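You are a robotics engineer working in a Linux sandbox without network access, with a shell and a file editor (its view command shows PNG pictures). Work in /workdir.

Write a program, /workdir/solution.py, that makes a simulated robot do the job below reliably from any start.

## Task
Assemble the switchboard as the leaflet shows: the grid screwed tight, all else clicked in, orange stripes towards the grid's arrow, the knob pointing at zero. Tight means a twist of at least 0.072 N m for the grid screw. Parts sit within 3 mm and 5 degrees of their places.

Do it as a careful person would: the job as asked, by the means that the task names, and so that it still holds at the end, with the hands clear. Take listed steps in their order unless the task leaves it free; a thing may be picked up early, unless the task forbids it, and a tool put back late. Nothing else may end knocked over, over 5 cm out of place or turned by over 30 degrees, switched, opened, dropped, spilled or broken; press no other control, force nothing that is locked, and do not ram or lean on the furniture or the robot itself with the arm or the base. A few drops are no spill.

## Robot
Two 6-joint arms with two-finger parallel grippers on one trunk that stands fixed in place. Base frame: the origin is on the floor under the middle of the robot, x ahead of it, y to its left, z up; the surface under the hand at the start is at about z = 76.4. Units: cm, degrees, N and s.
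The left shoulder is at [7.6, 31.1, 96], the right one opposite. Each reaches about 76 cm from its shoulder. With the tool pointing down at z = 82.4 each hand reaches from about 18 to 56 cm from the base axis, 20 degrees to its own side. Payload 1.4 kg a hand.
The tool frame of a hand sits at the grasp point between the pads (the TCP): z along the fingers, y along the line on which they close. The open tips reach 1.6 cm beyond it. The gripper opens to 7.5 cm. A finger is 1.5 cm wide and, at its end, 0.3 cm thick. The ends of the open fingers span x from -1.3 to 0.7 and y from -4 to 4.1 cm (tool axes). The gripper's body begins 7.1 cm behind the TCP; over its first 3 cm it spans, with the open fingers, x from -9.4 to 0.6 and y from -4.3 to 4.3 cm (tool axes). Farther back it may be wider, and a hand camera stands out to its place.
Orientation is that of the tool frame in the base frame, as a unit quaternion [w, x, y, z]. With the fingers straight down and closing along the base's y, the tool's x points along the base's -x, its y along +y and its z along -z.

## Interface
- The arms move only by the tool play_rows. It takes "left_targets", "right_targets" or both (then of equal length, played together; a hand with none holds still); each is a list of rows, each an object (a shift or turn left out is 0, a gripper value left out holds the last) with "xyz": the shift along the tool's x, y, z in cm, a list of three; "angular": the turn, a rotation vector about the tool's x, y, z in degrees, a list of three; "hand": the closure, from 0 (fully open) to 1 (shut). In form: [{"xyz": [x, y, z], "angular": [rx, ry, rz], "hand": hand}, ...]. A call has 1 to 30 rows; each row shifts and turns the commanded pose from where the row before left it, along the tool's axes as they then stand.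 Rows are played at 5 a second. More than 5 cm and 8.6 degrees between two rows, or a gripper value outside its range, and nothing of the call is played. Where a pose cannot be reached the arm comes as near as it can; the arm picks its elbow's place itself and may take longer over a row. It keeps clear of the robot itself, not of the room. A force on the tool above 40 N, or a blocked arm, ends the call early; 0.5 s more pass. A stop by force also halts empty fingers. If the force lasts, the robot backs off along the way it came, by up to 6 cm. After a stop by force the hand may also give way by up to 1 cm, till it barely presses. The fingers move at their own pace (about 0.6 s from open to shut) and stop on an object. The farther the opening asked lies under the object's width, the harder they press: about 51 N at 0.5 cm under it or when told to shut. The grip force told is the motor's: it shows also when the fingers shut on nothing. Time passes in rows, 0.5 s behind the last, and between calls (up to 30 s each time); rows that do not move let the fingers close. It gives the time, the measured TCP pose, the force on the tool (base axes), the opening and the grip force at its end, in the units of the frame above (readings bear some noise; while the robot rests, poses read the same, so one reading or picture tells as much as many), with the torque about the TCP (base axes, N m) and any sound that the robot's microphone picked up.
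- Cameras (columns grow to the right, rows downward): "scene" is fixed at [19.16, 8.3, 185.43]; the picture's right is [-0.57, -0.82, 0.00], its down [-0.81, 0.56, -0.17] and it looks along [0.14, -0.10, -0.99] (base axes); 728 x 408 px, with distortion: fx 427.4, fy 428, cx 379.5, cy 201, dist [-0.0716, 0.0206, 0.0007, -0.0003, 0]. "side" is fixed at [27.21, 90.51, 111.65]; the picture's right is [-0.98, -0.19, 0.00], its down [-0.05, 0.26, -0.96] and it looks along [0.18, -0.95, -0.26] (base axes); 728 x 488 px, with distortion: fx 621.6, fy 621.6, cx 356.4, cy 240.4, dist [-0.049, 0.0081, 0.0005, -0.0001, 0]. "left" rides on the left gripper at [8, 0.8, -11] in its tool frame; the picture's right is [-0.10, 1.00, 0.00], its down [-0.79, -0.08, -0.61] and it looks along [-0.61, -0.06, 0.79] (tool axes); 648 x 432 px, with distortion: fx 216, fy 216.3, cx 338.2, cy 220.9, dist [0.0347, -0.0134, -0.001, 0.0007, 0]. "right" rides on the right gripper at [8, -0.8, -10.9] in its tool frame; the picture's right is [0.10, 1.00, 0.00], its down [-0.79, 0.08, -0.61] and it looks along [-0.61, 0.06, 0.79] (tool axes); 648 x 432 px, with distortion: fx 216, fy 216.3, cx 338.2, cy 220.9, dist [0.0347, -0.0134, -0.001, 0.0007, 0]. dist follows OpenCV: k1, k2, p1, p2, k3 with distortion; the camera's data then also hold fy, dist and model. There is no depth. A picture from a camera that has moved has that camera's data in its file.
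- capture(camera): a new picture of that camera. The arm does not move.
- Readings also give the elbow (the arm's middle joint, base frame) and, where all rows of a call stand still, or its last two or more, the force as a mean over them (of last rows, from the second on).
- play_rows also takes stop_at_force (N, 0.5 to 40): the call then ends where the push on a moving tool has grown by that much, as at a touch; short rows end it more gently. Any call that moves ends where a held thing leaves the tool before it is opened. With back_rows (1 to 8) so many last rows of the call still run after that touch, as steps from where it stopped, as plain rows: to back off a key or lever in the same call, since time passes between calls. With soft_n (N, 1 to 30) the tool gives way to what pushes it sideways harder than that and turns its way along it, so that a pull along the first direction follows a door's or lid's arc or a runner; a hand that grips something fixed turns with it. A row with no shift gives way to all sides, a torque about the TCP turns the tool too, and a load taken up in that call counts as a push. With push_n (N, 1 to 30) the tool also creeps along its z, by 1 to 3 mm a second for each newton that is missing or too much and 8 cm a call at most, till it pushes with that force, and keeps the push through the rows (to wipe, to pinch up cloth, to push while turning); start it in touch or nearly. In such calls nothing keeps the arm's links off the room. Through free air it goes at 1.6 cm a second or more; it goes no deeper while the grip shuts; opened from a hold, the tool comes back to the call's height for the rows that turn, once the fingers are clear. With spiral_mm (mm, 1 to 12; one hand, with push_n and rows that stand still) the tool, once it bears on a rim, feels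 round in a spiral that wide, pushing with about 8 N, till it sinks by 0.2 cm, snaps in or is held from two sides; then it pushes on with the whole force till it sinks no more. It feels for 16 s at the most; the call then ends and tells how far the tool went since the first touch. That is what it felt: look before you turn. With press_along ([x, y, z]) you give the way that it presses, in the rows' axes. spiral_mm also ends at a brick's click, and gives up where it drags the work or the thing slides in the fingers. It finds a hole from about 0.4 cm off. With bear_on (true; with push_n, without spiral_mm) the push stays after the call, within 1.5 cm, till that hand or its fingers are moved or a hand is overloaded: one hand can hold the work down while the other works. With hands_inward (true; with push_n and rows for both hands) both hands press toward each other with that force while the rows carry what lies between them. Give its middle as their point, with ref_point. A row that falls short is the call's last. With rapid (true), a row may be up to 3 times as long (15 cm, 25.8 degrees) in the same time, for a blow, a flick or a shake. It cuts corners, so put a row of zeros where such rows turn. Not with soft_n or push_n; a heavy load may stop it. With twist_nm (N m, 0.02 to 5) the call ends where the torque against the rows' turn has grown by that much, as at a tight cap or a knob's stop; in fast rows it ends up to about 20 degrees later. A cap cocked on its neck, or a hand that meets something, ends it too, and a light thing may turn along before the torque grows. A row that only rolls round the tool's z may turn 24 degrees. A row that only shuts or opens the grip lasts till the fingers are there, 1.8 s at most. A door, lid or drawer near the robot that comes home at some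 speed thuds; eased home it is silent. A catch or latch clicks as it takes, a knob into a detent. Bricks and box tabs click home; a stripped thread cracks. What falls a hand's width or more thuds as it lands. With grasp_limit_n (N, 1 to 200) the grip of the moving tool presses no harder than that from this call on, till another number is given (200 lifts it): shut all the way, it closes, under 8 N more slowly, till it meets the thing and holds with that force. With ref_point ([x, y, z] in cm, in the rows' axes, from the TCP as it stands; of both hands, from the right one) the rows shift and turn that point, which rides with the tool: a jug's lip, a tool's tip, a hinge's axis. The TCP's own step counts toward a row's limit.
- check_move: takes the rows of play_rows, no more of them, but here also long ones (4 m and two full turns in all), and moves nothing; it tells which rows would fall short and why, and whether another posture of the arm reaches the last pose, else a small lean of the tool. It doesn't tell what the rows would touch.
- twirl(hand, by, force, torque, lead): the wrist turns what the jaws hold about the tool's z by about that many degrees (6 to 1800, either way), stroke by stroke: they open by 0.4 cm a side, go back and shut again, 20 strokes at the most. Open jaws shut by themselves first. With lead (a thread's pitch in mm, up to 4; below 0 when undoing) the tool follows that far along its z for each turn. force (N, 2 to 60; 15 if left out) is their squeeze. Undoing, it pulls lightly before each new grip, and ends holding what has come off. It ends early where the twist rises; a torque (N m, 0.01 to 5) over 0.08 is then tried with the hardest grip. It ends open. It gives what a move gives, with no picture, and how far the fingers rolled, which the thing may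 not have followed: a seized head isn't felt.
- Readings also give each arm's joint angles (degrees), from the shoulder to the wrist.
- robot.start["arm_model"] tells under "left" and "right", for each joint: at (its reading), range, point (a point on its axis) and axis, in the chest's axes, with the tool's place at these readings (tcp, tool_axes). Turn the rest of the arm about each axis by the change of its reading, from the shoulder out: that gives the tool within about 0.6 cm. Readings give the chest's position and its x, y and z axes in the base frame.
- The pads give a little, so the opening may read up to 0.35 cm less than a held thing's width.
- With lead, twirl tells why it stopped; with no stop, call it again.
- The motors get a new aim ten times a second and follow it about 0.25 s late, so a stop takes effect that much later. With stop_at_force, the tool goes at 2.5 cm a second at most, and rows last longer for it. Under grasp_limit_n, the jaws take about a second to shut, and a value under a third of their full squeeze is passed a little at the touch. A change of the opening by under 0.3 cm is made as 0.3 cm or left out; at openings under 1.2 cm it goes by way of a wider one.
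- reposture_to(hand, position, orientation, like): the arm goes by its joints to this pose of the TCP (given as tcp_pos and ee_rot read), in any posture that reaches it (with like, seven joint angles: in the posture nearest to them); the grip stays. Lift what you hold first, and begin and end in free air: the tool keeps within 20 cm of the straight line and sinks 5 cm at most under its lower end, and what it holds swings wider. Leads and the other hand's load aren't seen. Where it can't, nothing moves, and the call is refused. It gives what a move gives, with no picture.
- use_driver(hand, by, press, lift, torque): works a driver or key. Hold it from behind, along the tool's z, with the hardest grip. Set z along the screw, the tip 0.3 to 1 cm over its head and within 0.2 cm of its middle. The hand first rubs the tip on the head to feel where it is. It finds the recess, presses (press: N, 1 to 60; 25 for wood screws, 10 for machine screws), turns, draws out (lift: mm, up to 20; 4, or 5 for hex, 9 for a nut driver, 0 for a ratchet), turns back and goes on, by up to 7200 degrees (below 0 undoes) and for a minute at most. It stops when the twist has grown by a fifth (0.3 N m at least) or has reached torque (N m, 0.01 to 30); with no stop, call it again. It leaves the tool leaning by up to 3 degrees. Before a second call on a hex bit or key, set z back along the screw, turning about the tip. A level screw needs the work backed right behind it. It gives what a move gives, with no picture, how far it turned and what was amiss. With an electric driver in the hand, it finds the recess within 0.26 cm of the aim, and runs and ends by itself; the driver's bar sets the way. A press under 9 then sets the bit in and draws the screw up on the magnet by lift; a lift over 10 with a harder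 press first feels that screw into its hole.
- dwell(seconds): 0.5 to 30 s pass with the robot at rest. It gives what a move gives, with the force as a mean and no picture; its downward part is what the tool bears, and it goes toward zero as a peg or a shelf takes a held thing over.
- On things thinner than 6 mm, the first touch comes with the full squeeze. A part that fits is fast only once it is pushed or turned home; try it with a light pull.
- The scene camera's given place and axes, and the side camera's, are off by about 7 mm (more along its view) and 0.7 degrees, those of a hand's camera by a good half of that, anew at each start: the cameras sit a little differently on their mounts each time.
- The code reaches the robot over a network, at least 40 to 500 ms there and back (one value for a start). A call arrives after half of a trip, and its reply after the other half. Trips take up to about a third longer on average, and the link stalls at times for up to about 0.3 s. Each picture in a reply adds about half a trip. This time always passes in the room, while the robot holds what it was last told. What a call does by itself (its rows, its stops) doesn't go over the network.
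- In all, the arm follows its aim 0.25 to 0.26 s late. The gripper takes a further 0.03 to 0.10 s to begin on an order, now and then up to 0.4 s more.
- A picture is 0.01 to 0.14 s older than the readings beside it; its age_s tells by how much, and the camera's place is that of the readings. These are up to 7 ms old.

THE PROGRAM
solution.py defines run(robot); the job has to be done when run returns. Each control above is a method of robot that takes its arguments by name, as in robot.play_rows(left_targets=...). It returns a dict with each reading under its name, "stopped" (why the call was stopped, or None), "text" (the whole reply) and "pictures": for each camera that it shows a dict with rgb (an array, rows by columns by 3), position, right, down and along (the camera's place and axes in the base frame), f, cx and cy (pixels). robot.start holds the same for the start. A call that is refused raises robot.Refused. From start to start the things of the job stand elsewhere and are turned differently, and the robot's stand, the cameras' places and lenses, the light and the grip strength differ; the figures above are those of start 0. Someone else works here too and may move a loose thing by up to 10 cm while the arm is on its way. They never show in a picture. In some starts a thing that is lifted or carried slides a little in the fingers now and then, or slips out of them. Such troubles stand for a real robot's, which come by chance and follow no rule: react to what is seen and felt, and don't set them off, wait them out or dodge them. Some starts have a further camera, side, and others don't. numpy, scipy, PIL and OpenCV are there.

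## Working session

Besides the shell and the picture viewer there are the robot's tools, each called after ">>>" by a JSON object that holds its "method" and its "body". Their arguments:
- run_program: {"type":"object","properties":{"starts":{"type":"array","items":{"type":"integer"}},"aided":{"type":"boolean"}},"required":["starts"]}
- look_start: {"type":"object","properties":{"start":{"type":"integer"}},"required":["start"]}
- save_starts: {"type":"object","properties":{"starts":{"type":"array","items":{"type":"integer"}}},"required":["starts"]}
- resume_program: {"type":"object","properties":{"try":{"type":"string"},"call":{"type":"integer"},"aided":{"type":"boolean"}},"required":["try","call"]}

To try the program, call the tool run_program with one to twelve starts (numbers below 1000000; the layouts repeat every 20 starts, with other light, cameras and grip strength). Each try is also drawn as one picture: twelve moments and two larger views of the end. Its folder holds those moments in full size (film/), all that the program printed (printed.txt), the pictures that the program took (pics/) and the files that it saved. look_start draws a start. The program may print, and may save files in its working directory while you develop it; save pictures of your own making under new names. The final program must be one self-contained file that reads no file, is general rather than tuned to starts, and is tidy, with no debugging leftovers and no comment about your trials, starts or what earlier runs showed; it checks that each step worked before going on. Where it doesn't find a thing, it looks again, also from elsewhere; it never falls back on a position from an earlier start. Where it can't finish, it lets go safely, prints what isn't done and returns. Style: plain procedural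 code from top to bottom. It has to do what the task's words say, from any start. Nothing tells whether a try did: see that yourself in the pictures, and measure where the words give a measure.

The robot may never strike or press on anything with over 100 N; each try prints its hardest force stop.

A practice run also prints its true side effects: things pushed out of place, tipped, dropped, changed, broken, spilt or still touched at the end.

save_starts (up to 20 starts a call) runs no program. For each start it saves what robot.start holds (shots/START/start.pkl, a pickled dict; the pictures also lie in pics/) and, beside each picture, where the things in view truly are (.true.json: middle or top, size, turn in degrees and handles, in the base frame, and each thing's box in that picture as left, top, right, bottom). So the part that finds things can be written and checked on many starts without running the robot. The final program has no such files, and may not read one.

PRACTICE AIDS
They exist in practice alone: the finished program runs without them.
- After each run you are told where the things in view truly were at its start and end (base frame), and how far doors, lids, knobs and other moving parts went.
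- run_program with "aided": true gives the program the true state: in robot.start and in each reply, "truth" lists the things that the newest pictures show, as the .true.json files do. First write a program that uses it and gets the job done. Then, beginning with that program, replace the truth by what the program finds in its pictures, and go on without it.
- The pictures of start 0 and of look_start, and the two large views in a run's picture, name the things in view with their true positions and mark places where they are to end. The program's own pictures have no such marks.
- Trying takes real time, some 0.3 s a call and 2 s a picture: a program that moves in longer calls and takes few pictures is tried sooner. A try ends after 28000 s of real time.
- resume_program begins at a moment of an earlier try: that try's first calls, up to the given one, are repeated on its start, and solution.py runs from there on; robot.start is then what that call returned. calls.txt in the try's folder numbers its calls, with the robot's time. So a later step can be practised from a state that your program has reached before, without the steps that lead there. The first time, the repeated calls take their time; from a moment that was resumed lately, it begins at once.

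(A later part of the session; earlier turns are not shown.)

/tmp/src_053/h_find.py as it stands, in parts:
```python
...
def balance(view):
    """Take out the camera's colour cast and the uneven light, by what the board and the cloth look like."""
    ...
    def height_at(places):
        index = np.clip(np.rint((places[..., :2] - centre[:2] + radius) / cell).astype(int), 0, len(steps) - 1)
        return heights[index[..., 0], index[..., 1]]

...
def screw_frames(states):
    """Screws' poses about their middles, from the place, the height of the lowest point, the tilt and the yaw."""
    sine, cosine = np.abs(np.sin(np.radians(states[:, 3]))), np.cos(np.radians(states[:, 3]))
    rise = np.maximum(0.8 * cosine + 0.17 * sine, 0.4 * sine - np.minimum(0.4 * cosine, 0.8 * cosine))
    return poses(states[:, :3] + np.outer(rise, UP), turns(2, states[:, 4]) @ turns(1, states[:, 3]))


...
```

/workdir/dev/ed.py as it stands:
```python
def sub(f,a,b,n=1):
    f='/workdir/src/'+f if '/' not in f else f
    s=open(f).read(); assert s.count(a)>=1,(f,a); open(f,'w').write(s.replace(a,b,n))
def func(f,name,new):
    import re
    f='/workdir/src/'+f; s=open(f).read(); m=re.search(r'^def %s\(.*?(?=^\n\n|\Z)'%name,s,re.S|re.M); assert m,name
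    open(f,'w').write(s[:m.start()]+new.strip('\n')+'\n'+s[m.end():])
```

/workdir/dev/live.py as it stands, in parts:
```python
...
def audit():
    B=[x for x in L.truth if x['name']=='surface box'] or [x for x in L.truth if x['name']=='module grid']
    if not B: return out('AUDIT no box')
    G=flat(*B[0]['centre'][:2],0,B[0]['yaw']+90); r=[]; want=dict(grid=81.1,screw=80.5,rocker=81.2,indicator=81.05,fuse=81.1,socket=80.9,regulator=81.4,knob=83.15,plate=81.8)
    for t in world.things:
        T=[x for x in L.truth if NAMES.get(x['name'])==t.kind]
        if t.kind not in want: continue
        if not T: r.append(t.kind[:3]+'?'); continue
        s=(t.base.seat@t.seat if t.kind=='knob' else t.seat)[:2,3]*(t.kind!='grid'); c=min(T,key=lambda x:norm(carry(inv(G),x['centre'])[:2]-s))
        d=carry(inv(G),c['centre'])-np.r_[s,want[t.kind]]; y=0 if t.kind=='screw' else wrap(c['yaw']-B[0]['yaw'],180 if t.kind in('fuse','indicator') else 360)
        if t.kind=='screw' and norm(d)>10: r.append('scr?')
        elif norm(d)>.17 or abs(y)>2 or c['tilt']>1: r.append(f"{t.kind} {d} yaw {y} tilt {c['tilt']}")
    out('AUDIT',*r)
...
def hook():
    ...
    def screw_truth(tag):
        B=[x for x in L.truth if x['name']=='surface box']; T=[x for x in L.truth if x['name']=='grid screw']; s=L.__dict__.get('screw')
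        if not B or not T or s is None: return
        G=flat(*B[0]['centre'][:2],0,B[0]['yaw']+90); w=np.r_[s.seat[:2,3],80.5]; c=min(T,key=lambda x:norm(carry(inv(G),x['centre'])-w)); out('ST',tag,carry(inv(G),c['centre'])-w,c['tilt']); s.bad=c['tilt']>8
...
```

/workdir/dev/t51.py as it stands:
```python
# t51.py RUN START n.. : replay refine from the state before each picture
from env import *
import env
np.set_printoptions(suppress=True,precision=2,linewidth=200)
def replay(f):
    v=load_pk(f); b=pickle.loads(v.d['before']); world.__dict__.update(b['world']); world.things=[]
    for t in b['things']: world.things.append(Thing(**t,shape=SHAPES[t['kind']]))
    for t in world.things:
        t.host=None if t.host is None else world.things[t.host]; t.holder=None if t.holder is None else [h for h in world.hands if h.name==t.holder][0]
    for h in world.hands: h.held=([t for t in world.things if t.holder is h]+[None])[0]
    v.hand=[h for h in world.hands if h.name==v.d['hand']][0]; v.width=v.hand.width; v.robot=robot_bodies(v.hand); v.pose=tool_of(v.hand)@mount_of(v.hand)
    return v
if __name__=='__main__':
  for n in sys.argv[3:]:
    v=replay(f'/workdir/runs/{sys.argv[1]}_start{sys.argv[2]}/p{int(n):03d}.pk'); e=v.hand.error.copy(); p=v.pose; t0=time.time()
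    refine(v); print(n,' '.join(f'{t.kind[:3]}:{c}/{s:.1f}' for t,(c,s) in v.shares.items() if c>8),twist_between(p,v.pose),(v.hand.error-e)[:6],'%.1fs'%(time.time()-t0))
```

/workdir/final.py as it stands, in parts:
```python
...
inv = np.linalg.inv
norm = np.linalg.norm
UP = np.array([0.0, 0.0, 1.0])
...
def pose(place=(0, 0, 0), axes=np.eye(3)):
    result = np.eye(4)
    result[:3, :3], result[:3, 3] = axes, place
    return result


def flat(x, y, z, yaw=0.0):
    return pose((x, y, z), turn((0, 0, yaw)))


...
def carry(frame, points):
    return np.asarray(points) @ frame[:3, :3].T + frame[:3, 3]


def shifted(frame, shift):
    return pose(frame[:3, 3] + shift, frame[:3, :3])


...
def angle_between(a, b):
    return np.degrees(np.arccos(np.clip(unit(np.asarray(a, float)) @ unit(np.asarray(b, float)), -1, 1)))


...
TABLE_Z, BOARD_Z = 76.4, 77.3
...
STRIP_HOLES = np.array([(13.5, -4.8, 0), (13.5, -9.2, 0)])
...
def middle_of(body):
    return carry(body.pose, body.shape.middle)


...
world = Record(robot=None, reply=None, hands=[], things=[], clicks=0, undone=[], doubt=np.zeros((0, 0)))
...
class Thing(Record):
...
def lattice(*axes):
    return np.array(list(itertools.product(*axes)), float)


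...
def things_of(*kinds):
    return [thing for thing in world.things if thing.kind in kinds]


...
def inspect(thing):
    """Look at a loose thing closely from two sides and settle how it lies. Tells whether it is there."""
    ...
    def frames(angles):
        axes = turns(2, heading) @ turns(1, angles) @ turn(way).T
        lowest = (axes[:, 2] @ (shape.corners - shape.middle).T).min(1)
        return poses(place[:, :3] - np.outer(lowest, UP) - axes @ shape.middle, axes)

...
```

```bash
cd /workdir; sed -n '/^def grey_patches/,$p' src/h_find.py; ./fn offers_at worth rests_on 2>/dev/null | head -80; cat dev/pk.py
```

```text
def grey_patches(point, evidences, leeway):
    """For each picture: the camera's pose, the sight lines that pass near the point unhindered,
    how steel-grey each looks, and the height at which it ends."""
    patches = []
    for each in evidences:
        rays, gain = unit(each.rays.reshape(-1, 3)), each.gains[STEEL].ravel()
        line, free = point - each.view.pose[:3, 3], (each.depth * norm(each.rays, axis=-1)).ravel()
        near = (norm(np.cross(rays, line), axis=1) < 1.7) & (gain != 0) & (free > norm(line) - leeway)
        ends = np.minimum(each.view.pose[2, 3] + np.minimum(free[near], 200) * rays[near, 2], BOARD_Z)
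        patches.append((each.view.pose, np.float32(rays[near]), 0.5 + gain[near] / 4, np.float32(ends)))
    return patches


def screw_misfit(frames, shifts, patches, fat=0.0):
    """Cover less greyness, for screws' poses about their middles and two sideways shifts of each camera.
    A screw does not show where a sight line ends on something higher than its top."""
    sunk = 0.65 * (frames[0, 2, 2] > 0.99 and frames[0, 2, 3] < BOARD_Z + 1)
    tops = np.float32(frames[:, 2, 3:] + 0.45 + 0.5 * np.abs(frames[:, 2, 2:3]))
    return np.hstack([screw_cover(frames[:, :3, 3], frames[:, :3, 2], sunk,
                                  camera[:3, 3] + shifts[:, 2 * k:2 * k + 2] @ camera[:3, :2].T, rays, fat)
                      * np.clip(0.5 + 2.5 * (tops - ends), 0, 1) - grey
                      for k, (camera, rays, grey, ends) in enumerate(patches)])


def fit_screw(frames_of, start, patches, camera_doubt, fat=0.0):
    """Fit a screw whose pose follows from a few numbers, each in units of its doubt."""
    count, grey = len(start), np.concatenate([patch[2] for patch in patches])
    state = np.r_[start, np.zeros(2 * len(patches))]
    for _ in range(9):
        states = state + 0.02 * np.eye(len(state) + 1, len(state), -1)
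        frames = frames_of(states[:, :count])
        miss = screw_misfit(frames, camera_doubt * states[:, count:], patches, fat) / 0.6
        slopes = (miss[1:] - miss[0]) / 0.02
        state = state - np.linalg.solve(slopes @ slopes.T + 1.5 * np.eye(len(state)), slopes @ miss[0] + state)
    shape, cover = SHAPES["screw"], 0.6 * miss[0] + grey
    totals = [4 * some.sum() for some in np.split(cover * (grey - 0.25), np.cumsum([len(patch[2]) for patch in patches]))]
    return Record(kind="screw", shape=shape, pose=frames[0] @ pose(-shape.middle), cost=miss[0] @ miss[0] + state @ state,
                  covered=cover.sum(), total=sum(totals), second=sorted(totals)[-2],
                  share=cover @ grey / (cover @ cover + (1 - cover) @ np.maximum(2 * grey - 1, 0) + 3))


def screw_at(seed, evidences, height_at):
    """The screw that best fits the grey outlines near the seed: lying, on its head, leaning, or in the strip.
    At a step in the ground both levels are tried. A head in the step is unlikely, and so is an end in the air."""
    patches, steps, starts, found = grey_patches(seed, evidences, 1.2), np.linspace(-0.7, 0.7, 6), [], []
    for tilt, lowest, leeway in ((78, 0, 2), (180, 0, 2), (40, -0.6, 15), (115, 0.6, 15)):
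        states = lattice(seed[0] + steps, seed[1] + steps, [0], [tilt], range(0, 360, 360 if tilt == 180 else 20))
        states[:, 2] = height_at(screw_frames(states) @ (0, 0, lowest, 1))
        misses = screw_misfit(screw_frames(states), np.zeros((1, 2 * len(patches))), patches)
        in_leaflet = gaps(screw_frames(states)[:, :3] @ (0, 0, -0.8, 1), scenery()[-1:]) < -0.25
        states = states[np.argsort((misses ** 2).sum(1) + 1e4 * in_leaflet)]
        other_level = np.argmax(np.abs(states[:, 2] - states[0, 2]) > 0.5) * (lowest == 0)
        starts += [(states[index], (1, 1, 0.06, leeway, 50), 1 + leeway / 70, lowest) for index in {0, other_level}]
    starts += [(np.r_[hole, 0, 0], (0.12, 0.12, 0.05, 1, 1), 0.7, None)
               for hole in carry(world.things[0].pose, STRIP_HOLES) if norm(hole - seed) < 1.3]
    for start, doubts, odds, lowest in starts:
        found.append(fit_screw(lambda states: screw_frames(start + states * doubts), np.zeros(5), patches, 0.06))
        head, raised = carry(found[-1].pose, [(0, 0, 1.4), (0, 0, 0.8 - (lowest or 0))])
        over_ground = head[2] - height_at(circle(*head[:2], 0.27, 8)).max()
        borne = over_ground < (2 if lowest is None else 0.85)
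        if lowest:
            borne = (height_at(circle(*raised[:2], 0.75, 12)).max() > start[2] + 0.3
                     and (lowest > 0 or gaps(head[None], scenery()[-1:])[0] > 0.7))
        found[-1].cost *= odds * (1 if over_ground > -0.25 and borne else 1.6)
    return min(found, key=lambda each: each.cost)


def refit_screw(screw, view):
    """The screw as one more picture shows it. In the fingers it may have slid and tipped."""
    head, middle = carry(screw.pose, (0, 0, 1.4)), middle_of(screw)
    patches = grey_patches(middle, [evidence(view, scenery([screw]), window_round(view, middle, 2.4))], 0.55)
    held, tip_shows = screw.holder is not None, angle_between(screw.pose[:3, 2], view.pose[:3, 3] - head) > 20
    axes = np.diag((0.09, 0.09, 0.07, 1, 1, 4 * tip_shows))
    if held:
        axes = both_axes(tool_of(screw.holder)) * (0.1, 0.02, 0.1, 2 * tip_shows, 4 * tip_shows, 0.5 * tip_shows)

    def frames_of(states):
        twists = states @ axes.T
        spins = Rotation.from_rotvec(np.radians(twists[:, 3:])).as_matrix()
        return poses(head + twists[:, :3] + spins @ (middle - head), spins @ screw.pose[:3, :3])

    starts = lattice((0, -3, 3), [0], [0], [0], (0, -2, 2), [0])[:9 if held else 1]
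    return min((fit_screw(frames_of, start, patches, 0.015, 0.075 * held) for start in starts), key=lambda each: each.cost)


def convincing(offer):
    """A find has to have the colours and some of the outline, or nearly all of the outline, which glare leaves alone."""
    coloured = offer.total > 0.25 * offer.covered + 3 * np.sqrt(offer.covered) + 5
    return coloured and offer.share > (0.2 if offer.kind == "driver" else 0.35) or offer.share > 0.85 and offer.kind != "screw"


def offers_at(seed, wanted, evidences, bodies, hunches=()):
    """The best pose near the seed for each of the wanted kinds, from the pictures that show the most there.
    Hunches are bodies whose poses are tried as well."""
    probe = Record(shape=SHAPES["knob"], pose=pose(seed))
    near = [each for each in evidences if in_picture(each.view, carry(inv(each.view.pose), seed), -20)]
    near = sorted(near, key=lambda each: -np.count_nonzero(each.gains[STEEL].ravel()[covered_by(probe, each)[0]]))[:3]
    if not near:
        return []
    height_at = relief([body for body in bodies if body is not SHELF], seed,
                       2 + 1.8 * max(body.shape.radius for body in wanted), 0.2)
    if wanted[0].kind == "screw":
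        offer, drivers = screw_at(seed, near, height_at), [body for body in bodies if getattr(body, "kind", "") == "driver"]
        line = seed - np.mean([each.view.pose[:3, 3] for each in near], axis=0)
        nearer = seed + (0.9, 0.9, 0) * line / line[2]
        if height_at(seed) < BOARD_Z - 0.5 < height_at(circle(*nearer[:2], 0.6, 8)).max():
            # Seen against the table, a screw on the board's edge seems farther off than it is.
            other = screw_at(nearer, near, height_at)
            offer = other if worth(other) > 1.15 * worth(offer) else offer
        return [offer] * int(convincing(offer) and offer.second > 15 and gaps(middle_of(offer)[None], drivers)[0] > 1)
    offers = [offer for body in {body.kind: body for body in wanted}.values()
              for offer in best_poses(body, seed, near, height_at) if offer.total > 0.2 * offer.covered]
    least = 0.5 * max((offer.total for offer in offers), default=0)
    offers = [offer for offer in offers if offer.total > least]
    offers += [Record(kind=body.kind, shape=body.shape, pose=body.pose, covered=exact_support(body, near)[1])
               for body in hunches]
    offers = [offer for offer in (turned_right(offer, near, bodies, height_at) for offer in offers) if convincing(offer)]
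    if wanted[0].kind in ("grid", "plate") and not any(offer.share > 0.75 for offer in offers):
        least = 1.2 * max(map(worth, offers), default=0)
        propped = [turned_right(offer, near, bodies, height_at) for offer in best_poses(wanted[0], seed, near, height_at, True)
                   if offer.total > 0.2 * offer.covered]
        offers += [offer for offer in propped if offer.share > 0.55 and worth(offer) > least and convincing(offer)]
    return offers


def search(wanted, evidences, bodies, seeds):
    """Where the wanted bodies lie, as pairs of a body and its find, shared out so as to have the most support."""
    sites = []
    for seed in seeds:
        for offer in offers_at(seed, wanted, evidences, bodies):
            same = [site for site in sites if norm(middle_of(site[0]) - middle_of(offer)) < max(0.75 * offer.shape.radius, 1)]
            same[0].append(offer) if same else sites.append([offer])
        if sum(max(offer.share for offer in site) > 0.7 for site in sites) >= len(wanted):
            break
    best = [[max((offer for offer in site if offer.kind == body.kind), key=worth, default=None) for site in sites]
            for body in wanted]
    table = np.array([[worth(offer) for offer in row] for row in best]).reshape(len(wanted), -1)
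    return [(wanted[a], best[a][b]) for a, b in zip(*linear_sum_assignment(-table)) if best[a][b] is not None]


def worth(offer):
    return 0 if offer is None else max(offer.total, 0.2 * offer.covered) * offer.share
def offers_at(seed, wanted, evidences, bodies, hunches=()):
    """The best pose near the seed for each of the wanted kinds, from the pictures that show the most there.
    Hunches are bodies whose poses are tried as well."""
    probe = Record(shape=SHAPES["knob"], pose=pose(seed))
    near = [each for each in evidences if in_picture(each.view, carry(inv(each.view.pose), seed), -20)]
    near = sorted(near, key=lambda each: -np.count_nonzero(each.gains[STEEL].ravel()[covered_by(probe, each)[0]]))[:3]
    if not near:
        return []
    height_at = relief([body for body in bodies if body is not SHELF], seed,
                       2 + 1.8 * max(body.shape.radius for body in wanted), 0.2)
    if wanted[0].kind == "screw":
        offer, drivers = screw_at(seed, near, height_at), [body for body in bodies if getattr(body, "kind", "") == "driver"]
        line = seed - np.mean([each.view.pose[:3, 3] for each in near], axis=0)
        nearer = seed + (0.9, 0.9, 0) * line / line[2]
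        if height_at(seed) < BOARD_Z - 0.5 < height_at(circle(*nearer[:2], 0.6, 8)).max():
            # Seen against the table, a screw on the board's edge seems farther off than it is.
            other = screw_at(nearer, near, height_at)
            offer = other if worth(other) > 1.15 * worth(offer) else offer
        return [offer] * int(convincing(offer) and offer.second > 15 and gaps(middle_of(offer)[None], drivers)[0] > 1)
    offers = [offer for body in {body.kind: body for body in wanted}.values()
              for offer in best_poses(body, seed, near, height_at) if offer.total > 0.2 * offer.covered]
    least = 0.5 * max((offer.total for offer in offers), default=0)
    offers = [offer for offer in offers if offer.total > least]
    offers += [Record(kind=body.kind, shape=body.shape, pose=body.pose, covered=exact_support(body, near)[1])
               for body in hunches]
    offers = [offer for offer in (turned_right(offer, near, bodies, height_at) for offer in offers) if convincing(offer)]
    if wanted[0].kind in ("grid", "plate") and not any(offer.share > 0.75 for offer in offers):
        least = 1.2 * max(map(worth, offers), default=0)
        propped = [turned_right(offer, near, bodies, height_at) for offer in best_poses(wanted[0], seed, near, height_at, True)
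                   if offer.total > 0.2 * offer.covered]
        offers += [offer for offer in propped if offer.share > 0.55 and worth(offer) > least and convincing(offer)]
    return offers

def worth(offer):
    return 0 if offer is None else max(offer.total, 0.2 * offer.covered) * offer.share

# pk.py RUN START n n n  : tile logged looks with overlays (env S scale, C columns, CROP x0,y0,x1,y1, RAW=1)
from env import *
d=glob.glob(f'/workdir/runs/{sys.argv[1]}*start{sys.argv[2]}')[0]; ims=[]; s=float(os.environ.get('S',1))
for n in sys.argv[3:]:
    v=load_pk(f'{d}/p{int(n):03d}.pk'); hb=[Record(shape=PALM,pose=v.d["tool"])]+[Record(shape=f,pose=v.d['tool']@flat(0,sd*v.d['width']/2,0)) for f,sd in zip(FINGERS,(1,-1))]
    im=draw(v,[] if os.environ.get('RAW') else v.bodies,hb,s) if not os.environ.get('RAW') else cv2.resize((255*(np.clip(v.rgb[...,::-1],0,255)/255)**.75).astype('u1'),None,fx=s,fy=s,interpolation=cv2.INTER_CUBIC)
    if os.environ.get('CROP'): a,b,c,e=(int(int(x)*s) for x in os.environ['CROP'].split(',')); im=im[b:e,a:c]
    ims.append(label(im,n))
tile(ims,int(os.environ.get('C',2)))
```

```bash
cd /workdir; grep -c PEEK runs/*/log.txt | grep -v ":0" | cut -d_ -f1 | uniq -c; grep -h -B12 "PEEK" runs/*/log.txt | grep -E "ST risen|PEEK" | sed -E 's/ +/ /g' | cut -d' ' -f4- | tr '\n' ';' | cut -c1-2500; ./fn screw_cover screw_frames evidence scenery seeds_of box_shape; sed -n '/^def load_pk/,/^def /p' dev/env.py; cat dev/t103.py
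```

```text
     12 runs/046
     11 runs/047
ST risen [-0.03 0.07 0.5 ] 0;PEEK 65 False;PEEK 67 False;ST risen [ 0.04 -0. 0.5 ] 0;PEEK 59 False;PEEK 61 False;ST risen [ 0.04 -0. 0.5 ] 0;PEEK 54 False;PEEK 56 False;ST risen [-0.06 -0. 0.5 ] 0;PEEK 72 None;PEEK 74 False;ST risen [0. 0. 0.5] 0;PEEK 78 False;PEEK 80 False;ST risen [-0.1 0. 0.5] 0;PEEK 54 False;PEEK 56 False;ST risen [-0.1 0. 0.5] 0;PEEK 64 False;PEEK 66 False;ST risen [-0.1 0. 0.5] 0;PEEK 55 False;PEEK 57 False;ST risen [ 0.04 -0. 0.5 ] 0;PEEK 65 False;PEEK 67 False;PEEK 116 True;PEEK 118 None;ST risen [ 0.19 -0.12 0.4 ] 34;PEEK 75 False;PEEK 77 True;ST risen [ 0.03 -0.01 0.5 ] 0;PEEK 56 True;PEEK 58 False;ST risen [-0.45 -0.91 0.7 ] 2;PEEK 64 False;PEEK 66 False;ST risen [-0.07 0.5 0.6 ] 66;PEEK 68 False;PEEK 70 True;ST risen [ 0.08 -0.05 0.5 ] 0;PEEK 49 False;PEEK 51 False;PEEK 94 False;PEEK 96 None;ST risen [-0.14 -0.2 0.5 ] 25;PEEK 69 False;PEEK 71 True;ST risen [ 0.1 -0. 0.5] 0;PEEK 60 False;PEEK 62 False;ST risen [ 1.66 10.97 -2.5 ] 78;PEEK 63 False;PEEK 65 True;ST risen [-0.1 -0. 0.5] 0;PEEK 56 False;PEEK 58 False;ST risen [-0.1 0. 0.5] 0;PEEK 54 False;PEEK 56 False;ST risen [0. 0. 0.5] 0;PEEK 117 None;PEEK 119 False;ST risen [ 0.1 -0. 0.5] 0;PEEK 65 True;PEEK 67 False;
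def screw_cover(middles, axes, sunk, eyes, rays, fat):
    """How much of each pixel the screws would cover. Against wood they look slimmer than against black."""
    distance, sight = norm(middles - eyes, axis=1, keepdims=True), unit(middles - eyes)
    across = unit(np.cross(sight, axes + 1e-4))
    along = np.cross(across, sight)
    a, b = (np.float32(way * distance) @ rays.T for way in (along, across))
    sine, cosine = (np.abs(np.float32(way * axes).sum(1, keepdims=True)) for way in (along, sight))
    outside = []
    for radius, middle, half in ((0.35, 0.54, 0.19), (0.14, sunk / 2, 0.74 - sunk / 2)):
        flatness = np.maximum(cosine, 0.3)
        past = np.maximum(np.abs(a - middle * sine) - half * sine + radius * (flatness - cosine), 0) / flatness
        reach = np.hypot(past, b) + 1e-6
        outside.append((reach - radius) * reach / (np.hypot(past / flatness, b) + 1e-6))
    return 0.5 - 0.5 * np.tanh((np.minimum(*outside) - fat) * 175 / np.float32(distance))

def screw_frames(states):
    """Screws' poses about their middles, from the place, the height of the lowest point, the tilt and the yaw."""
    sine, cosine = np.abs(np.sin(np.radians(states[:, 3]))), np.cos(np.radians(states[:, 3]))
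    rise = np.maximum(0.8 * cosine + 0.17 * sine, 0.4 * sine - np.minimum(0.4 * cosine, 0.8 * cosine))
    return poses(states[:, :3] + np.outer(rise, UP), turns(2, states[:, 4]) @ turns(1, states[:, 3]))

def evidence(view, bodies, window=None, stride=1, tones=range(len(TONES))):
    """For each tone and pixel: how much better the tone explains the pixel than the bodies known to be there."""
    size, bodies = np.array(view.rgb.shape[1::-1]), view.robot + bodies
    low, high = (np.zeros(2, int), size) if window is None else np.clip(np.rint(window).astype(int), 0, size)
    columns, rows = (np.arange(min(a, c - 2), max(b, min(a, c - 2) + 2), stride) for a, b, c in zip(low, high, size))
    rays = sight_lines(view, spots_of(rows, columns))
    rgb = cv2.GaussianBlur(view.rgb, (0, 0), 0.5 * stride)[np.ix_(rows, columns)] + 6
    light, red, green = np.moveaxis(np.log(rgb) @ TO_TONE.T.astype(np.float32), -1, 0)
    depth, which, paint, normal = (each.reshape(light.shape + each.shape[1:]) for each in cast(bodies, view.pose[:3, 3], rays))
    grain = (1.2 * np.exp(-light)) ** 2

    def likeness(tone):
        (level, reddish, greenish), (hue, brighter, darker) = TONES[tone], TONE_LEEWAYS[tone]
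        return np.exp(-0.5 * (((light - level) / np.where(light > level, brighter, darker)) ** 2
                              + ((red - reddish) ** 2 + 0.6 * (green - greenish) ** 2) / (hue ** 2 + grain)))

    known, near = tone_of(paint, normal), np.ones((1 + 2 * (2 // stride),) * 2, np.uint8)
    expected = 0.15 * np.float32(cv2.morphologyEx(np.uint8(paint), cv2.MORPH_GRADIENT, np.ones((3, 3), np.uint8)) > 0)
    for tone in np.unique(known):
        alike = likeness(tone)
        if tone == 2 * PAINT["cloth"]:
            alike = np.maximum(alike, 0.6 * likeness(2 * PAINT["leaf"]))
        expected = np.maximum(expected, alike * cv2.dilate(np.uint8(known == tone), near))
    free = cv2.dilate(np.uint8(np.isin(paint, (PAINT["other"], PAINT["paper"])) | (which < len(view.robot))), near) == 0
    gains = np.zeros((len(TONES),) + light.shape, np.float32)
    for tone in tones:
        gains[tone] = free * np.log((likeness(tone) + 0.08) / (expected + 0.08))
    kinds = np.array([getattr(body, "kind", "") for body in bodies])[which]
    steel = steel_evidence(light, red, green, paint, np.isin(kinds, ("box", "grid")), gains[STEEL])
    free &= cv2.dilate(np.uint8(kinds == "driver"), np.ones((25 // stride,) * 2, np.uint8)) == 0
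    gains[STEEL:STEEL + 2] = free * steel * (~long_runs(steel > 0.5, 41) if stride == 1 else 1)
    return Record(view=view, low=np.array([columns[0], rows[0]]), stride=stride, gains=gains,
                  depth=np.float32(depth), rays=rays.reshape(light.shape + (3,)))

def scenery(but=()):
    """All that is known to lie or stand about."""
    things = [thing for thing in world.things if not thing.lost and thing not in but]
    return things + [TABLE, SHELF] + [Record(shape=SURROUNDINGS, pose=board.pose) for board in world.things[:1]]

def seeds_of(wanted, evidences, count):
    """The places where the most of the wanted bodies' paints shows unexplained."""
    radius = np.mean([body.shape.radius for body in wanted])
    paints = np.unique(np.concatenate([body.shape.paints for body in wanted]))
    cell, corner = min(0.4, radius / 4), np.array([5.0, -75.0])
    heap, seen = np.zeros((2, int(88 / cell), int(150 / cell)), np.float32)
    for each in evidences:
        gain = each.gains[np.r_[2 * paints, 2 * paints + 1]].max(0)
        depth = np.minimum(each.depth, 200) + min(0.45 * radius, 1.6) / np.minimum(each.rays[..., 2], -0.2)
        cells = ((each.view.pose[:2, 3] + each.rays[..., :2] * depth[..., None] - corner) / cell).astype(int)
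        near = depth < 45 if radius > 1 else depth * norm(each.rays, axis=-1) < 31
        good = (gain != 0) & near & ((cells >= 0) & (cells < heap.shape)).all(-1)
        np.add.at(heap, tuple(cells[good].T), np.maximum(gain[good] - 0.5, 0))
        np.add.at(seen, tuple(cells[good].T), 1)
    heap, seen = (cv2.GaussianBlur(each, (0, 0), 0.42 * radius / cell) for each in (heap, seen))
    heap, seeds = heap / (seen + (0.25 if radius > 1 else 5)), []
    while len(seeds) < count and heap.max() > 0.02:
        row, column = np.unravel_index(heap.argmax(), heap.shape)
        seeds.append(np.r_[corner + cell * (np.array([row, column]) + 0.5), BOARD_Z + 0.3 * min(radius, 4)])
        cv2.circle(heap, (int(column), int(row)), int(1.15 * radius / cell), 0, -1)
    return seeds

def box_shape():
    pieces = [slab(7.5, 9.1, 0, 0.3, "white")]
    for s in (-1, 1):
        pieces += [rounded_bar(7.75, s * 9.0, s * 9.35, 0.35, 3.6, "white"),
                   block(s * 7.4, s * 7.75, -9, 9, 0, 3.6, "white"), block(s * 6.8, s * 7.4, -9, 9, 0, 3.1, "white"),
                   disc(0, s * 7.8, 0.65, 1.6, 3.1, "brass"), disc(0, s * 7.8, 0.26, 3.1, 3.11, "hole")]
    return solid(*pieces)

def load_pk(f):
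    d=pickle.load(open(f,'rb')); d['pic']['rgb']=cv2.imdecode(d['png'],1)[...,::-1]; v=make_view(d['pic']); v.pose=d['pose']; v.d=d
    v.bodies=[Record(kind=k,shape=SHAPES[k],pose=p) for k,p,l in d['things'] if not l]; return v
def world_from(v):
# t103.py RUN START KIND n.. : replay find_in on these pictures
from t51 import *
d=f'/workdir/runs/{sys.argv[1]}_start{sys.argv[2]}'; views=[]
for n in sys.argv[4:]:
    v=replay(f'{d}/p{int(n):03d}.pk'); v.pose=v.d['pose']; balance(v); views.append(v)
for t in world.things: t.duds=[]
thing=things_of(sys.argv[3])[0]; lose(thing); old=env.offers_at
def oa(seed,*a):
    t0=time.time(); r=old(seed,*a); print('  seed',seed[:2].round(1),[(o.kind[:3],middle_of(o).round(1).tolist(),round(yaw_of(o.pose)),round(angle_between(o.pose[:3,2],UP)),round(o.total),round(o.covered),round(o.share,2)) for o in r],'%.1fs'%(time.time()-t0)); return r
env.offers_at=oa
print(env.find_in(views,[thing]),middle_of(thing),[(t['centre'],t['yaw'],t['tilt']) for t in views[0].d['truth'] if NAMES.get(t['name'])==thing.kind])
```

```bash
cd /workdir/dev; cat t51.py | head -30 | cut -c1-250; ../fn steel_evidence relief 2>/dev/null || (cd ..; ./fn steel_evidence relief); cat > /tmp/e.py <<'EOF'
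from ed import *
sub('h_find.py','''def screw_misfit(frames, shifts, patches, fat=0.0):''','''def grid_holes(near, within):
    """The mouths of those screw holes of the seated grid that lie near a point."""
    holes = [carry(grid.pose, (0, y, 0.52)) for grid in things_of("grid") if grid.host is not None for y in (7.8, -7.8)]
    return [hole for hole in holes if norm((hole - near)[:2]) < within]


def sunk_length(frame):
    """How much of a screw's shank is hidden in a hole of the grid or the strip, for its pose about its middle."""
    tip = carry(frame, (0, 0, -0.8))
    for hole in grid_holes(tip, 0.6):
        return np.clip((hole[2] - tip[2]) / max(frame[2, 2], 0.5) - 0.15, 0, 1.2) * (tip[2] > hole[2] - 1.6)
    return 0.65 * (frame[2, 2] > 0.99 and frame[2, 3] < BOARD_Z + 1)


def screw_misfit(frames, shifts, patches, fat=0.0):''')
sub('h_find.py','''    sunk = 0.65 * (frames[0, 2, 2] > 0.99 and frames[0, 2, 3] < BOARD_Z + 1)
    tops = np''','''    sunk = sunk_length(frames[0])
    tops = np''')
sub('h_find.py','''lying, on its head, leaning, or in the strip.
''','''lying, on its head, leaning, or in a hole.
''')
sub('h_find.py','''               for hole in carry(world.things[0].pose, STRIP_HOLES) if norm(hole - seed) < 1.3]
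''','''               for hole in carry(world.things[0].pose, STRIP_HOLES) if norm(hole - seed) < 1.3]
    for hole in grid_holes(seed, 1.5):
        starts.append((np.r_[hole - 0.72 * UP, 0, 0], (0.08, 0.08, 0.1, 1, 1), 0.8, None))
        for tilt in (28, 44, 60):
            states = lattice([0], [0], [hole[2] - 0.72 + (tilt / 100) ** 2], [tilt], range(0, 360, 15))
            states[:, :2] = hole[:2] + 0.45 * screw_frames(states)[:, :2, 2]
            misses = screw_misfit(screw_frames(states), np.zeros((1, 2 * len(patches))), patches)
            starts.append((states[(misses ** 2).sum(1).argmin()], (0.08, 0.08, 0.06, 5, 20), 1, None))
''')
sub('h_find.py','''    if wanted[0].kind == "screw":
        offer, drivers =''','''    if wanted[0].kind == "screw":
        if height_at(seed) > BOARD_Z + 3:
            seed = np.r_[seed[:2], BOARD_Z + 4]
        offer, drivers =''')
EOF
PYTHONPATH=. python3 /tmp/e.py
cat > t120.py <<'EOF'
# in-hole screws from the PEEK pairs
from t51 import *
import re, multiprocessing as mp
def job(a):
  d,n,k=a
  try:
    views=[]
    for m in (n-1,n):
        v=replay(f'{d}/p{m:03d}.pk'); v.pose=v.d['pose']; balance(v); views.append(v)
    for t in world.things: t.duds=[]
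    grid=things_of('grid')[0]; S=things_of('screw'); thing=S[k]; seat=grid.pose@flat(0,7.8*(1-2*k),-.2); thing.pose=shifted(seat,.5*UP); thing.host=None; thing.lost=False
    it=iter(views); env.look_at=lambda *a,**k:next(it); found=[]; old=env.fit_screw
    def fs(*a): r=old(*a); found.append(r); return r
    env.fit_screw=fs; t0=time.process_time(); r=env.inspect(thing); env.fit_screw=old
    T=views[1].d['truth']; B=[x for x in T if x['name']=='surface box'][0]; G=flat(*B['centre'][:2],0,B['yaw']+90); w=np.r_[0,7.8*(1-2*k),80.5]
    c=min([x for x in T if x['name']=='grid screw'],key=lambda x:norm(carry(inv(G),x['centre'])-w))
    best=min(found,key=lambda f:f.cost); up=[f.cost for f in found if f.pose[2,2]>.99]; oth=[f.cost for f in found if f.pose[2,2]<=.99]
    return f"{d[-11:]} p{n} true {(carry(inv(G),c['centre'])-w).round(2)} {c['tilt']:3} | {r} {(carry(inv(seat),middle_of(best))-(0,0,.8)).round(2)} {angle_between(best.pose[:3,2],UP):3.0f} sh {best.share:.2f} tot {best.total:.0f} cov {best.covered:.0f} 2nd {best.second:.0f} up {min(up,default=0):.0f} other {min(oth,default=0):.0f} {time.process_time()-t0:.1f}s"
  except Exception as e: return f'{d} {n} {e!r}'
J=[]
for f in sorted(glob.glob('/workdir/runs/04[67]*/log.txt')):
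    J+=[(os.path.dirname(f),int(n),k) for k,n in enumerate(re.findall(r'PEEK (\d+)',open(f).read()))]
with mp.Pool(8,maxtasksperchild=1) as p: print('\n'.join(p.map(job,J,1)))
EOF
nproc; time python3 t120.py
```

```text
# t51.py RUN START n.. : replay refine from the state before each picture
from env import *
import env
np.set_printoptions(suppress=True,precision=2,linewidth=200)
def replay(f):
    v=load_pk(f); b=pickle.loads(v.d['before']); world.__dict__.update(b['world']); world.things=[]
    for t in b['things']: world.things.append(Thing(**t,shape=SHAPES[t['kind']]))
    for t in world.things:
        t.host=None if t.host is None else world.things[t.host]; t.holder=None if t.holder is None else [h for h in world.hands if h.name==t.holder][0]
    for h in world.hands: h.held=([t for t in world.things if t.holder is h]+[None])[0]
    v.hand=[h for h in world.hands if h.name==v.d['hand']][0]; v.width=v.hand.width; v.robot=robot_bodies(v.hand); v.pose=tool_of(v.hand)@mount_of(v.hand)
    return v
if __name__=='__main__':
  for n in sys.argv[3:]:
    v=replay(f'/workdir/runs/{sys.argv[1]}_start{sys.argv[2]}/p{int(n):03d}.pk'); e=v.hand.error.copy(); p=v.pose; t0=time.time()
    refine(v); print(n,' '.join(f'{t.kind[:3]}:{c}/{s:.1f}' for t,(c,s) in v.shares.items() if c>8),twist_between(p,v.pose),(v.hand.error-e)[:6],'%.1fs'%(time.time()-t0))
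def steel_evidence(light, red, green, surfaces, in_box, plain):
    """How much each pixel looks like a screw: grey against wood and cloth, a bright spot against the dark grid,
    and elsewhere as the plain evidence says."""
    near = np.ones((5, 5), np.uint8)
    ground, cloth, dark = (cv2.erode(np.uint8(np.isin(surfaces, [PAINT[name] for name in names])), near) > 0
                           for names in (("wood", "cloth"), ("cloth",), ("black", "brass", "hole")))
    pink = red - 0.31 * green
    bare = np.float32(cloth & (pink > 0.07) & (pink < 0.17))
    sums = cv2.GaussianBlur(np.dstack([bare * (pink - 0.096), bare]), (0, 0), 7)
    pink -= cloth * np.maximum(sums[..., 0] / (sums[..., 1] + 0.02), 0)
    grey = np.clip((0.052 - pink) / 0.022, -2, 2) - cloth * np.clip((green - 0.1) / 0.02, 0, 4)
    spot = cv2.morphologyEx(cv2.morphologyEx(light, cv2.MORPH_CLOSE, near), cv2.MORPH_TOPHAT, np.ones((21, 21), np.uint8))
    shine = np.clip(np.minimum((spot - 0.27) / 0.08, grey + 1.5), -2, 2)
    steel = np.select([ground, dark & in_box], [grey, shine], np.minimum(0.5 * plain, 0.4))
    return np.minimum(steel, (light - 3.5) / 0.1)

def relief(bodies, centre, radius, cell, spread=1):
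    """A function that tells how high the bodies reach at places round the centre, within so many cells."""
    steps, eye = np.arange(-radius, radius, cell), np.r_[centre[:2], 5000.0]
    depth = cast(bodies, eye, lattice(steps, steps, [TABLE_Z - eye[2]]))[0]
    heights = cv2.dilate((eye[2] + (TABLE_Z - eye[2]) * depth).reshape(len(steps), -1), np.ones((spread, spread)))

    def height_at(places):
        index = np.clip(np.rint((places[..., :2] - centre[:2] + radius) / cell).astype(int), 0, len(steps) - 1)
        return heights[index[..., 0], index[..., 1]]

    return height_at

2
46_start121 p65 true [-0.08  0.02  0.5 ]   0 | False [0.95 1.35 0.66] 178 sh 0.37 tot 33 cov 142 2nd 8 up 486 other 348 1.4s
46_start121 p67 true [-0.03  0.07  0.5 ]   0 | False [ 0.06 -0.01 -0.27]   1 sh 0.13 tot -92 cov 204 2nd 0 up 501 other 711 1.8s
46_start123 p59 true [0.06 0.   0.5 ]   0 | True [-0.02 -0.01  0.3 ]   0 sh 0.75 tot 754 cov 274 2nd 355 up 507 other 626 1.6s
46_start123 p61 true [ 0.04 -0.    0.5 ]   0 | True [-0.02 -0.02  0.28]   1 sh 0.75 tot 954 cov 356 2nd 406 up 614 other 687 1.8s
46_start125 p54 true [-0.04  0.    0.5 ]   0 | True [-0.04  0.11  0.44]   1 sh 0.73 tot 986 cov 353 2nd 362 up 757 other 896 1.8s
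46_start125 p56 true [ 0.04 -0.    0.5 ]   0 | True [-0.1   0.05  0.26]   0 sh 0.77 tot 734 cov 270 2nd 360 up 364 other 432 1.6s
46_start126 p72 true [ -0.06 -15.6    0.5 ]   0 | False [0.93 1.37 0.71] 177 sh 0.44 tot 133 cov 210 2nd 44 up 1194 other 799 1.5s
46_start126 p74 true [-0.06 -0.    0.5 ]   0 | True [ 0.02 -0.04  0.37]   0 sh 0.78 tot 1194 cov 442 2nd 569 up 854 other 1043 1.9s
46_start128 p78 true [0.  0.  0.5]   0 | True [ 0.04 -0.02  0.31]   0 sh 0.69 tot 900 cov 340 2nd 369 up 680 other 809 1.5s
46_start128 p80 true [0.  0.  0.5]   0 | True [ 0.03 -0.07  0.35]   1 sh 0.76 tot 987 cov 366 2nd 354 up 552 other 658 1.7s
46_start129 p54 true [0.  0.  0.5]   0 | True [ 0.05 -0.02  0.29]   1 sh 0.71 tot 952 cov 366 2nd 330 up 776 other 914 1.6s
46_start129 p56 true [-0.1  0.   0.5]   0 | True [ 0.05 -0.05  0.47]   1 sh 0.72 tot 1005 cov 356 2nd 362 up 873 other 1046 1.8s
46_start130 p64 true [0.  0.  0.5]   0 | True [0.05 0.07 0.26]   2 sh 0.68 tot 648 cov 239 2nd 276 up 613 other 732 1.4s
46_start130 p66 true [-0.1  0.   0.5]   0 | True [0.05 0.04 0.32]   1 sh 0.74 tot 1024 cov 378 2nd 376 up 738 other 940 1.6s
46_start131 p55 true [ 0.  -0.1  0.5]   0 | True [-0.05  0.07  0.25]   2 sh 0.77 tot 983 cov 377 2nd 335 up 614 other 771 1.6s
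46_start131 p57 true [-0.1  0.   0.5]   0 | True [-0.05  0.08  0.19]   1 sh 0.77 tot 732 cov 275 2nd 359 up 442 other 550 1.4s
46_start132 p65 true [-0.04  0.    0.5 ]   0 | True [-0.05  0.06  0.22]   1 sh 0.77 tot 687 cov 258 2nd 328 up 414 other 510 1.3s
46_start132 p67 true [ 0.04 -0.    0.5 ]   0 | True [-0.01  0.03  0.47]   0 sh 0.75 tot 1159 cov 418 2nd 555 up 775 other 900 1.9s
46_start135 p116 true [-10.9  19.9  -2.9]  78 | False [1.11 1.39 0.62] 178 sh 0.42 tot 164 cov 313 2nd 32 up 1517 other 989 1.5s
46_start135 p118 true [22.1  3.6 -2.9]  78 | False [0.51 3.1  1.25] 180 sh 0.26 tot -46 cov 459 2nd 0 up 1006 other 943 1.5s
46_start136 p75 true [-0.09  0.02  0.5 ]   0 | True [-0.05  0.04  0.28]   0 sh 0.73 tot 726 cov 268 2nd 360 up 545 other 670 1.4s
46_start136 p77 true [ 0.19 -0.12  0.4 ]  34 | True [ 0.1  -0.18  0.22]  49 sh 0.68 tot 790 cov 495 2nd 345 up 1087 other 992 1.6s
46_start139 p56 true [-0.24 -0.39  0.6 ]  67 | True [-0.18 -0.39  0.11]  64 sh 0.72 tot 667 cov 359 2nd 252 up 1186 other 708 1.3s
46_start139 p58 true [ 0.03 -0.01  0.5 ]   0 | True [ 0.02 -0.01  0.37]   0 sh 0.78 tot 1151 cov 424 2nd 539 up 722 other 865 1.8s
47_start141 p64 true [-0.04  0.    0.5 ]   0 | True [ 0.08 -0.01  0.27]   0 sh 0.71 tot 750 cov 269 2nd 363 up 499 other 592 1.3s
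47_start141 p66 true [-0.45 -0.81  0.7 ]   3 | True [-0.17 -0.71  0.84] 171 sh 0.70 tot 941 cov 539 2nd 369 up 1917 other 783 1.9s
47_start143 p68 true [-0.04  0.    0.5 ]   0 | True [-0.08 -0.02  0.29]   1 sh 0.78 tot 932 cov 347 2nd 371 up 487 other 620 1.5s
47_start143 p70 true [-0.07  0.5   0.6 ]  66 | True [-0.07  0.31  0.  ]  72 sh 0.73 tot 1086 cov 573 2nd 530 up 2422 other 1920 1.9s
47_start145 p49 true [-0.09 -0.05  0.5 ]   0 | True [-0.07 -0.01  0.31]   2 sh 0.78 tot 960 cov 364 2nd 333 up 786 other 979 1.6s
47_start145 p51 true [ 0.08 -0.05  0.5 ]   0 | True [-0.05 -0.07  0.36]   0 sh 0.76 tot 1173 cov 446 2nd 575 up 869 other 1067 1.9s
47_start146 p94 true [0.  0.  0.5]   0 | True [0.13 0.11 0.49]   0 sh 0.74 tot 1203 cov 433 2nd 593 up 989 other 1184 1.9s
47_start146 p96 true [ 0.  15.6  0.5]   0 | False [-0.54 -0.92  0.65] 177 sh 0.26 tot -27 cov 274 2nd 0 up 841 other 727 1.4s
47_start148 p69 true [0.04 0.   0.5 ]   0 | True [-0.05 -0.11  0.32]   2 sh 0.67 tot 823 cov 338 2nd 263 up 696 other 841 1.6s
47_start148 p71 true [-0.14 -0.2   0.5 ]  25 | True [-0.12 -0.37  0.37]   0 sh 0.67 tot 1076 cov 450 2nd 447 up 1204 other 1359 1.8s
47_start149 p60 true [0.  0.  0.5]   0 | True [-0.1   0.1   0.35]   0 sh 0.62 tot 711 cov 326 2nd 301 up 823 other 953 1.7s
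47_start149 p62 true [ 0.1 -0.   0.5]   0 | True [-0.    0.    0.31]   2 sh 0.72 tot 742 cov 265 2nd 361 up 487 other 571 1.5s
47_start150 p63 true [0.04 0.   0.5 ]   0 | True [-0.07 -0.02  0.24]   1 sh 0.74 tot 642 cov 240 2nd 278 up 488 other 622 1.4s
47_start150 p65 true [ 1.66 10.97 -2.5 ]  78 | False [ 0.14  0.11 -0.42]   0 sh 0.22 tot -67 cov 301 2nd -13 up 885 other 1091 1.8s
47_start151 p56 true [ 0.1 -0.   0.5]   0 | True [ 0.1  -0.03  0.3 ]   2 sh 0.76 tot 996 cov 383 2nd 345 up 565 other 627 1.6s
47_start151 p58 true [-0.1 -0.   0.5]   0 | True [ 0.06 -0.05  0.31]   0 sh 0.75 tot 936 cov 349 2nd 362 up 699 other 883 1.6s
47_start152 p54 true [0.  0.  0.5]   0 | True [-0.03  0.03  0.28]   1 sh 0.74 tot 754 cov 272 2nd 375 up 506 other 621 1.4s
47_start152 p56 true [-0.1  0.   0.5]   0 | True [ 0.04 -0.01  0.53]   1 sh 0.74 tot 1208 cov 431 2nd 598 up 934 other 1117 1.9s
47_start155 p117 true [  0.  -15.6   0.5]   0 | False [0.9  1.31 0.64] 180 sh 0.38 tot 93 cov 246 2nd 32 up 784 other 691 1.2s
47_start155 p119 true [0.  0.  0.5]   0 | True [-0.07 -0.02  0.3 ]   1 sh 0.66 tot 677 cov 236 2nd 327 up 614 other 705 1.3s
47_start159 p65 true [  0.1 -15.6   0.5]   0 | False [0.95 1.36 0.72] 177 sh 0.41 tot 114 cov 209 2nd 39 up 1089 other 840 1.5s
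47_start159 p67 true [ 0.1 -0.   0.5]   0 | True [ 0.02 -0.    0.35]   0 sh 0.75 tot 964 cov 357 2nd 360 up 595 other 710 1.5s
real	0m41.480s
user	1m10.082s
sys	0m8.903s
```

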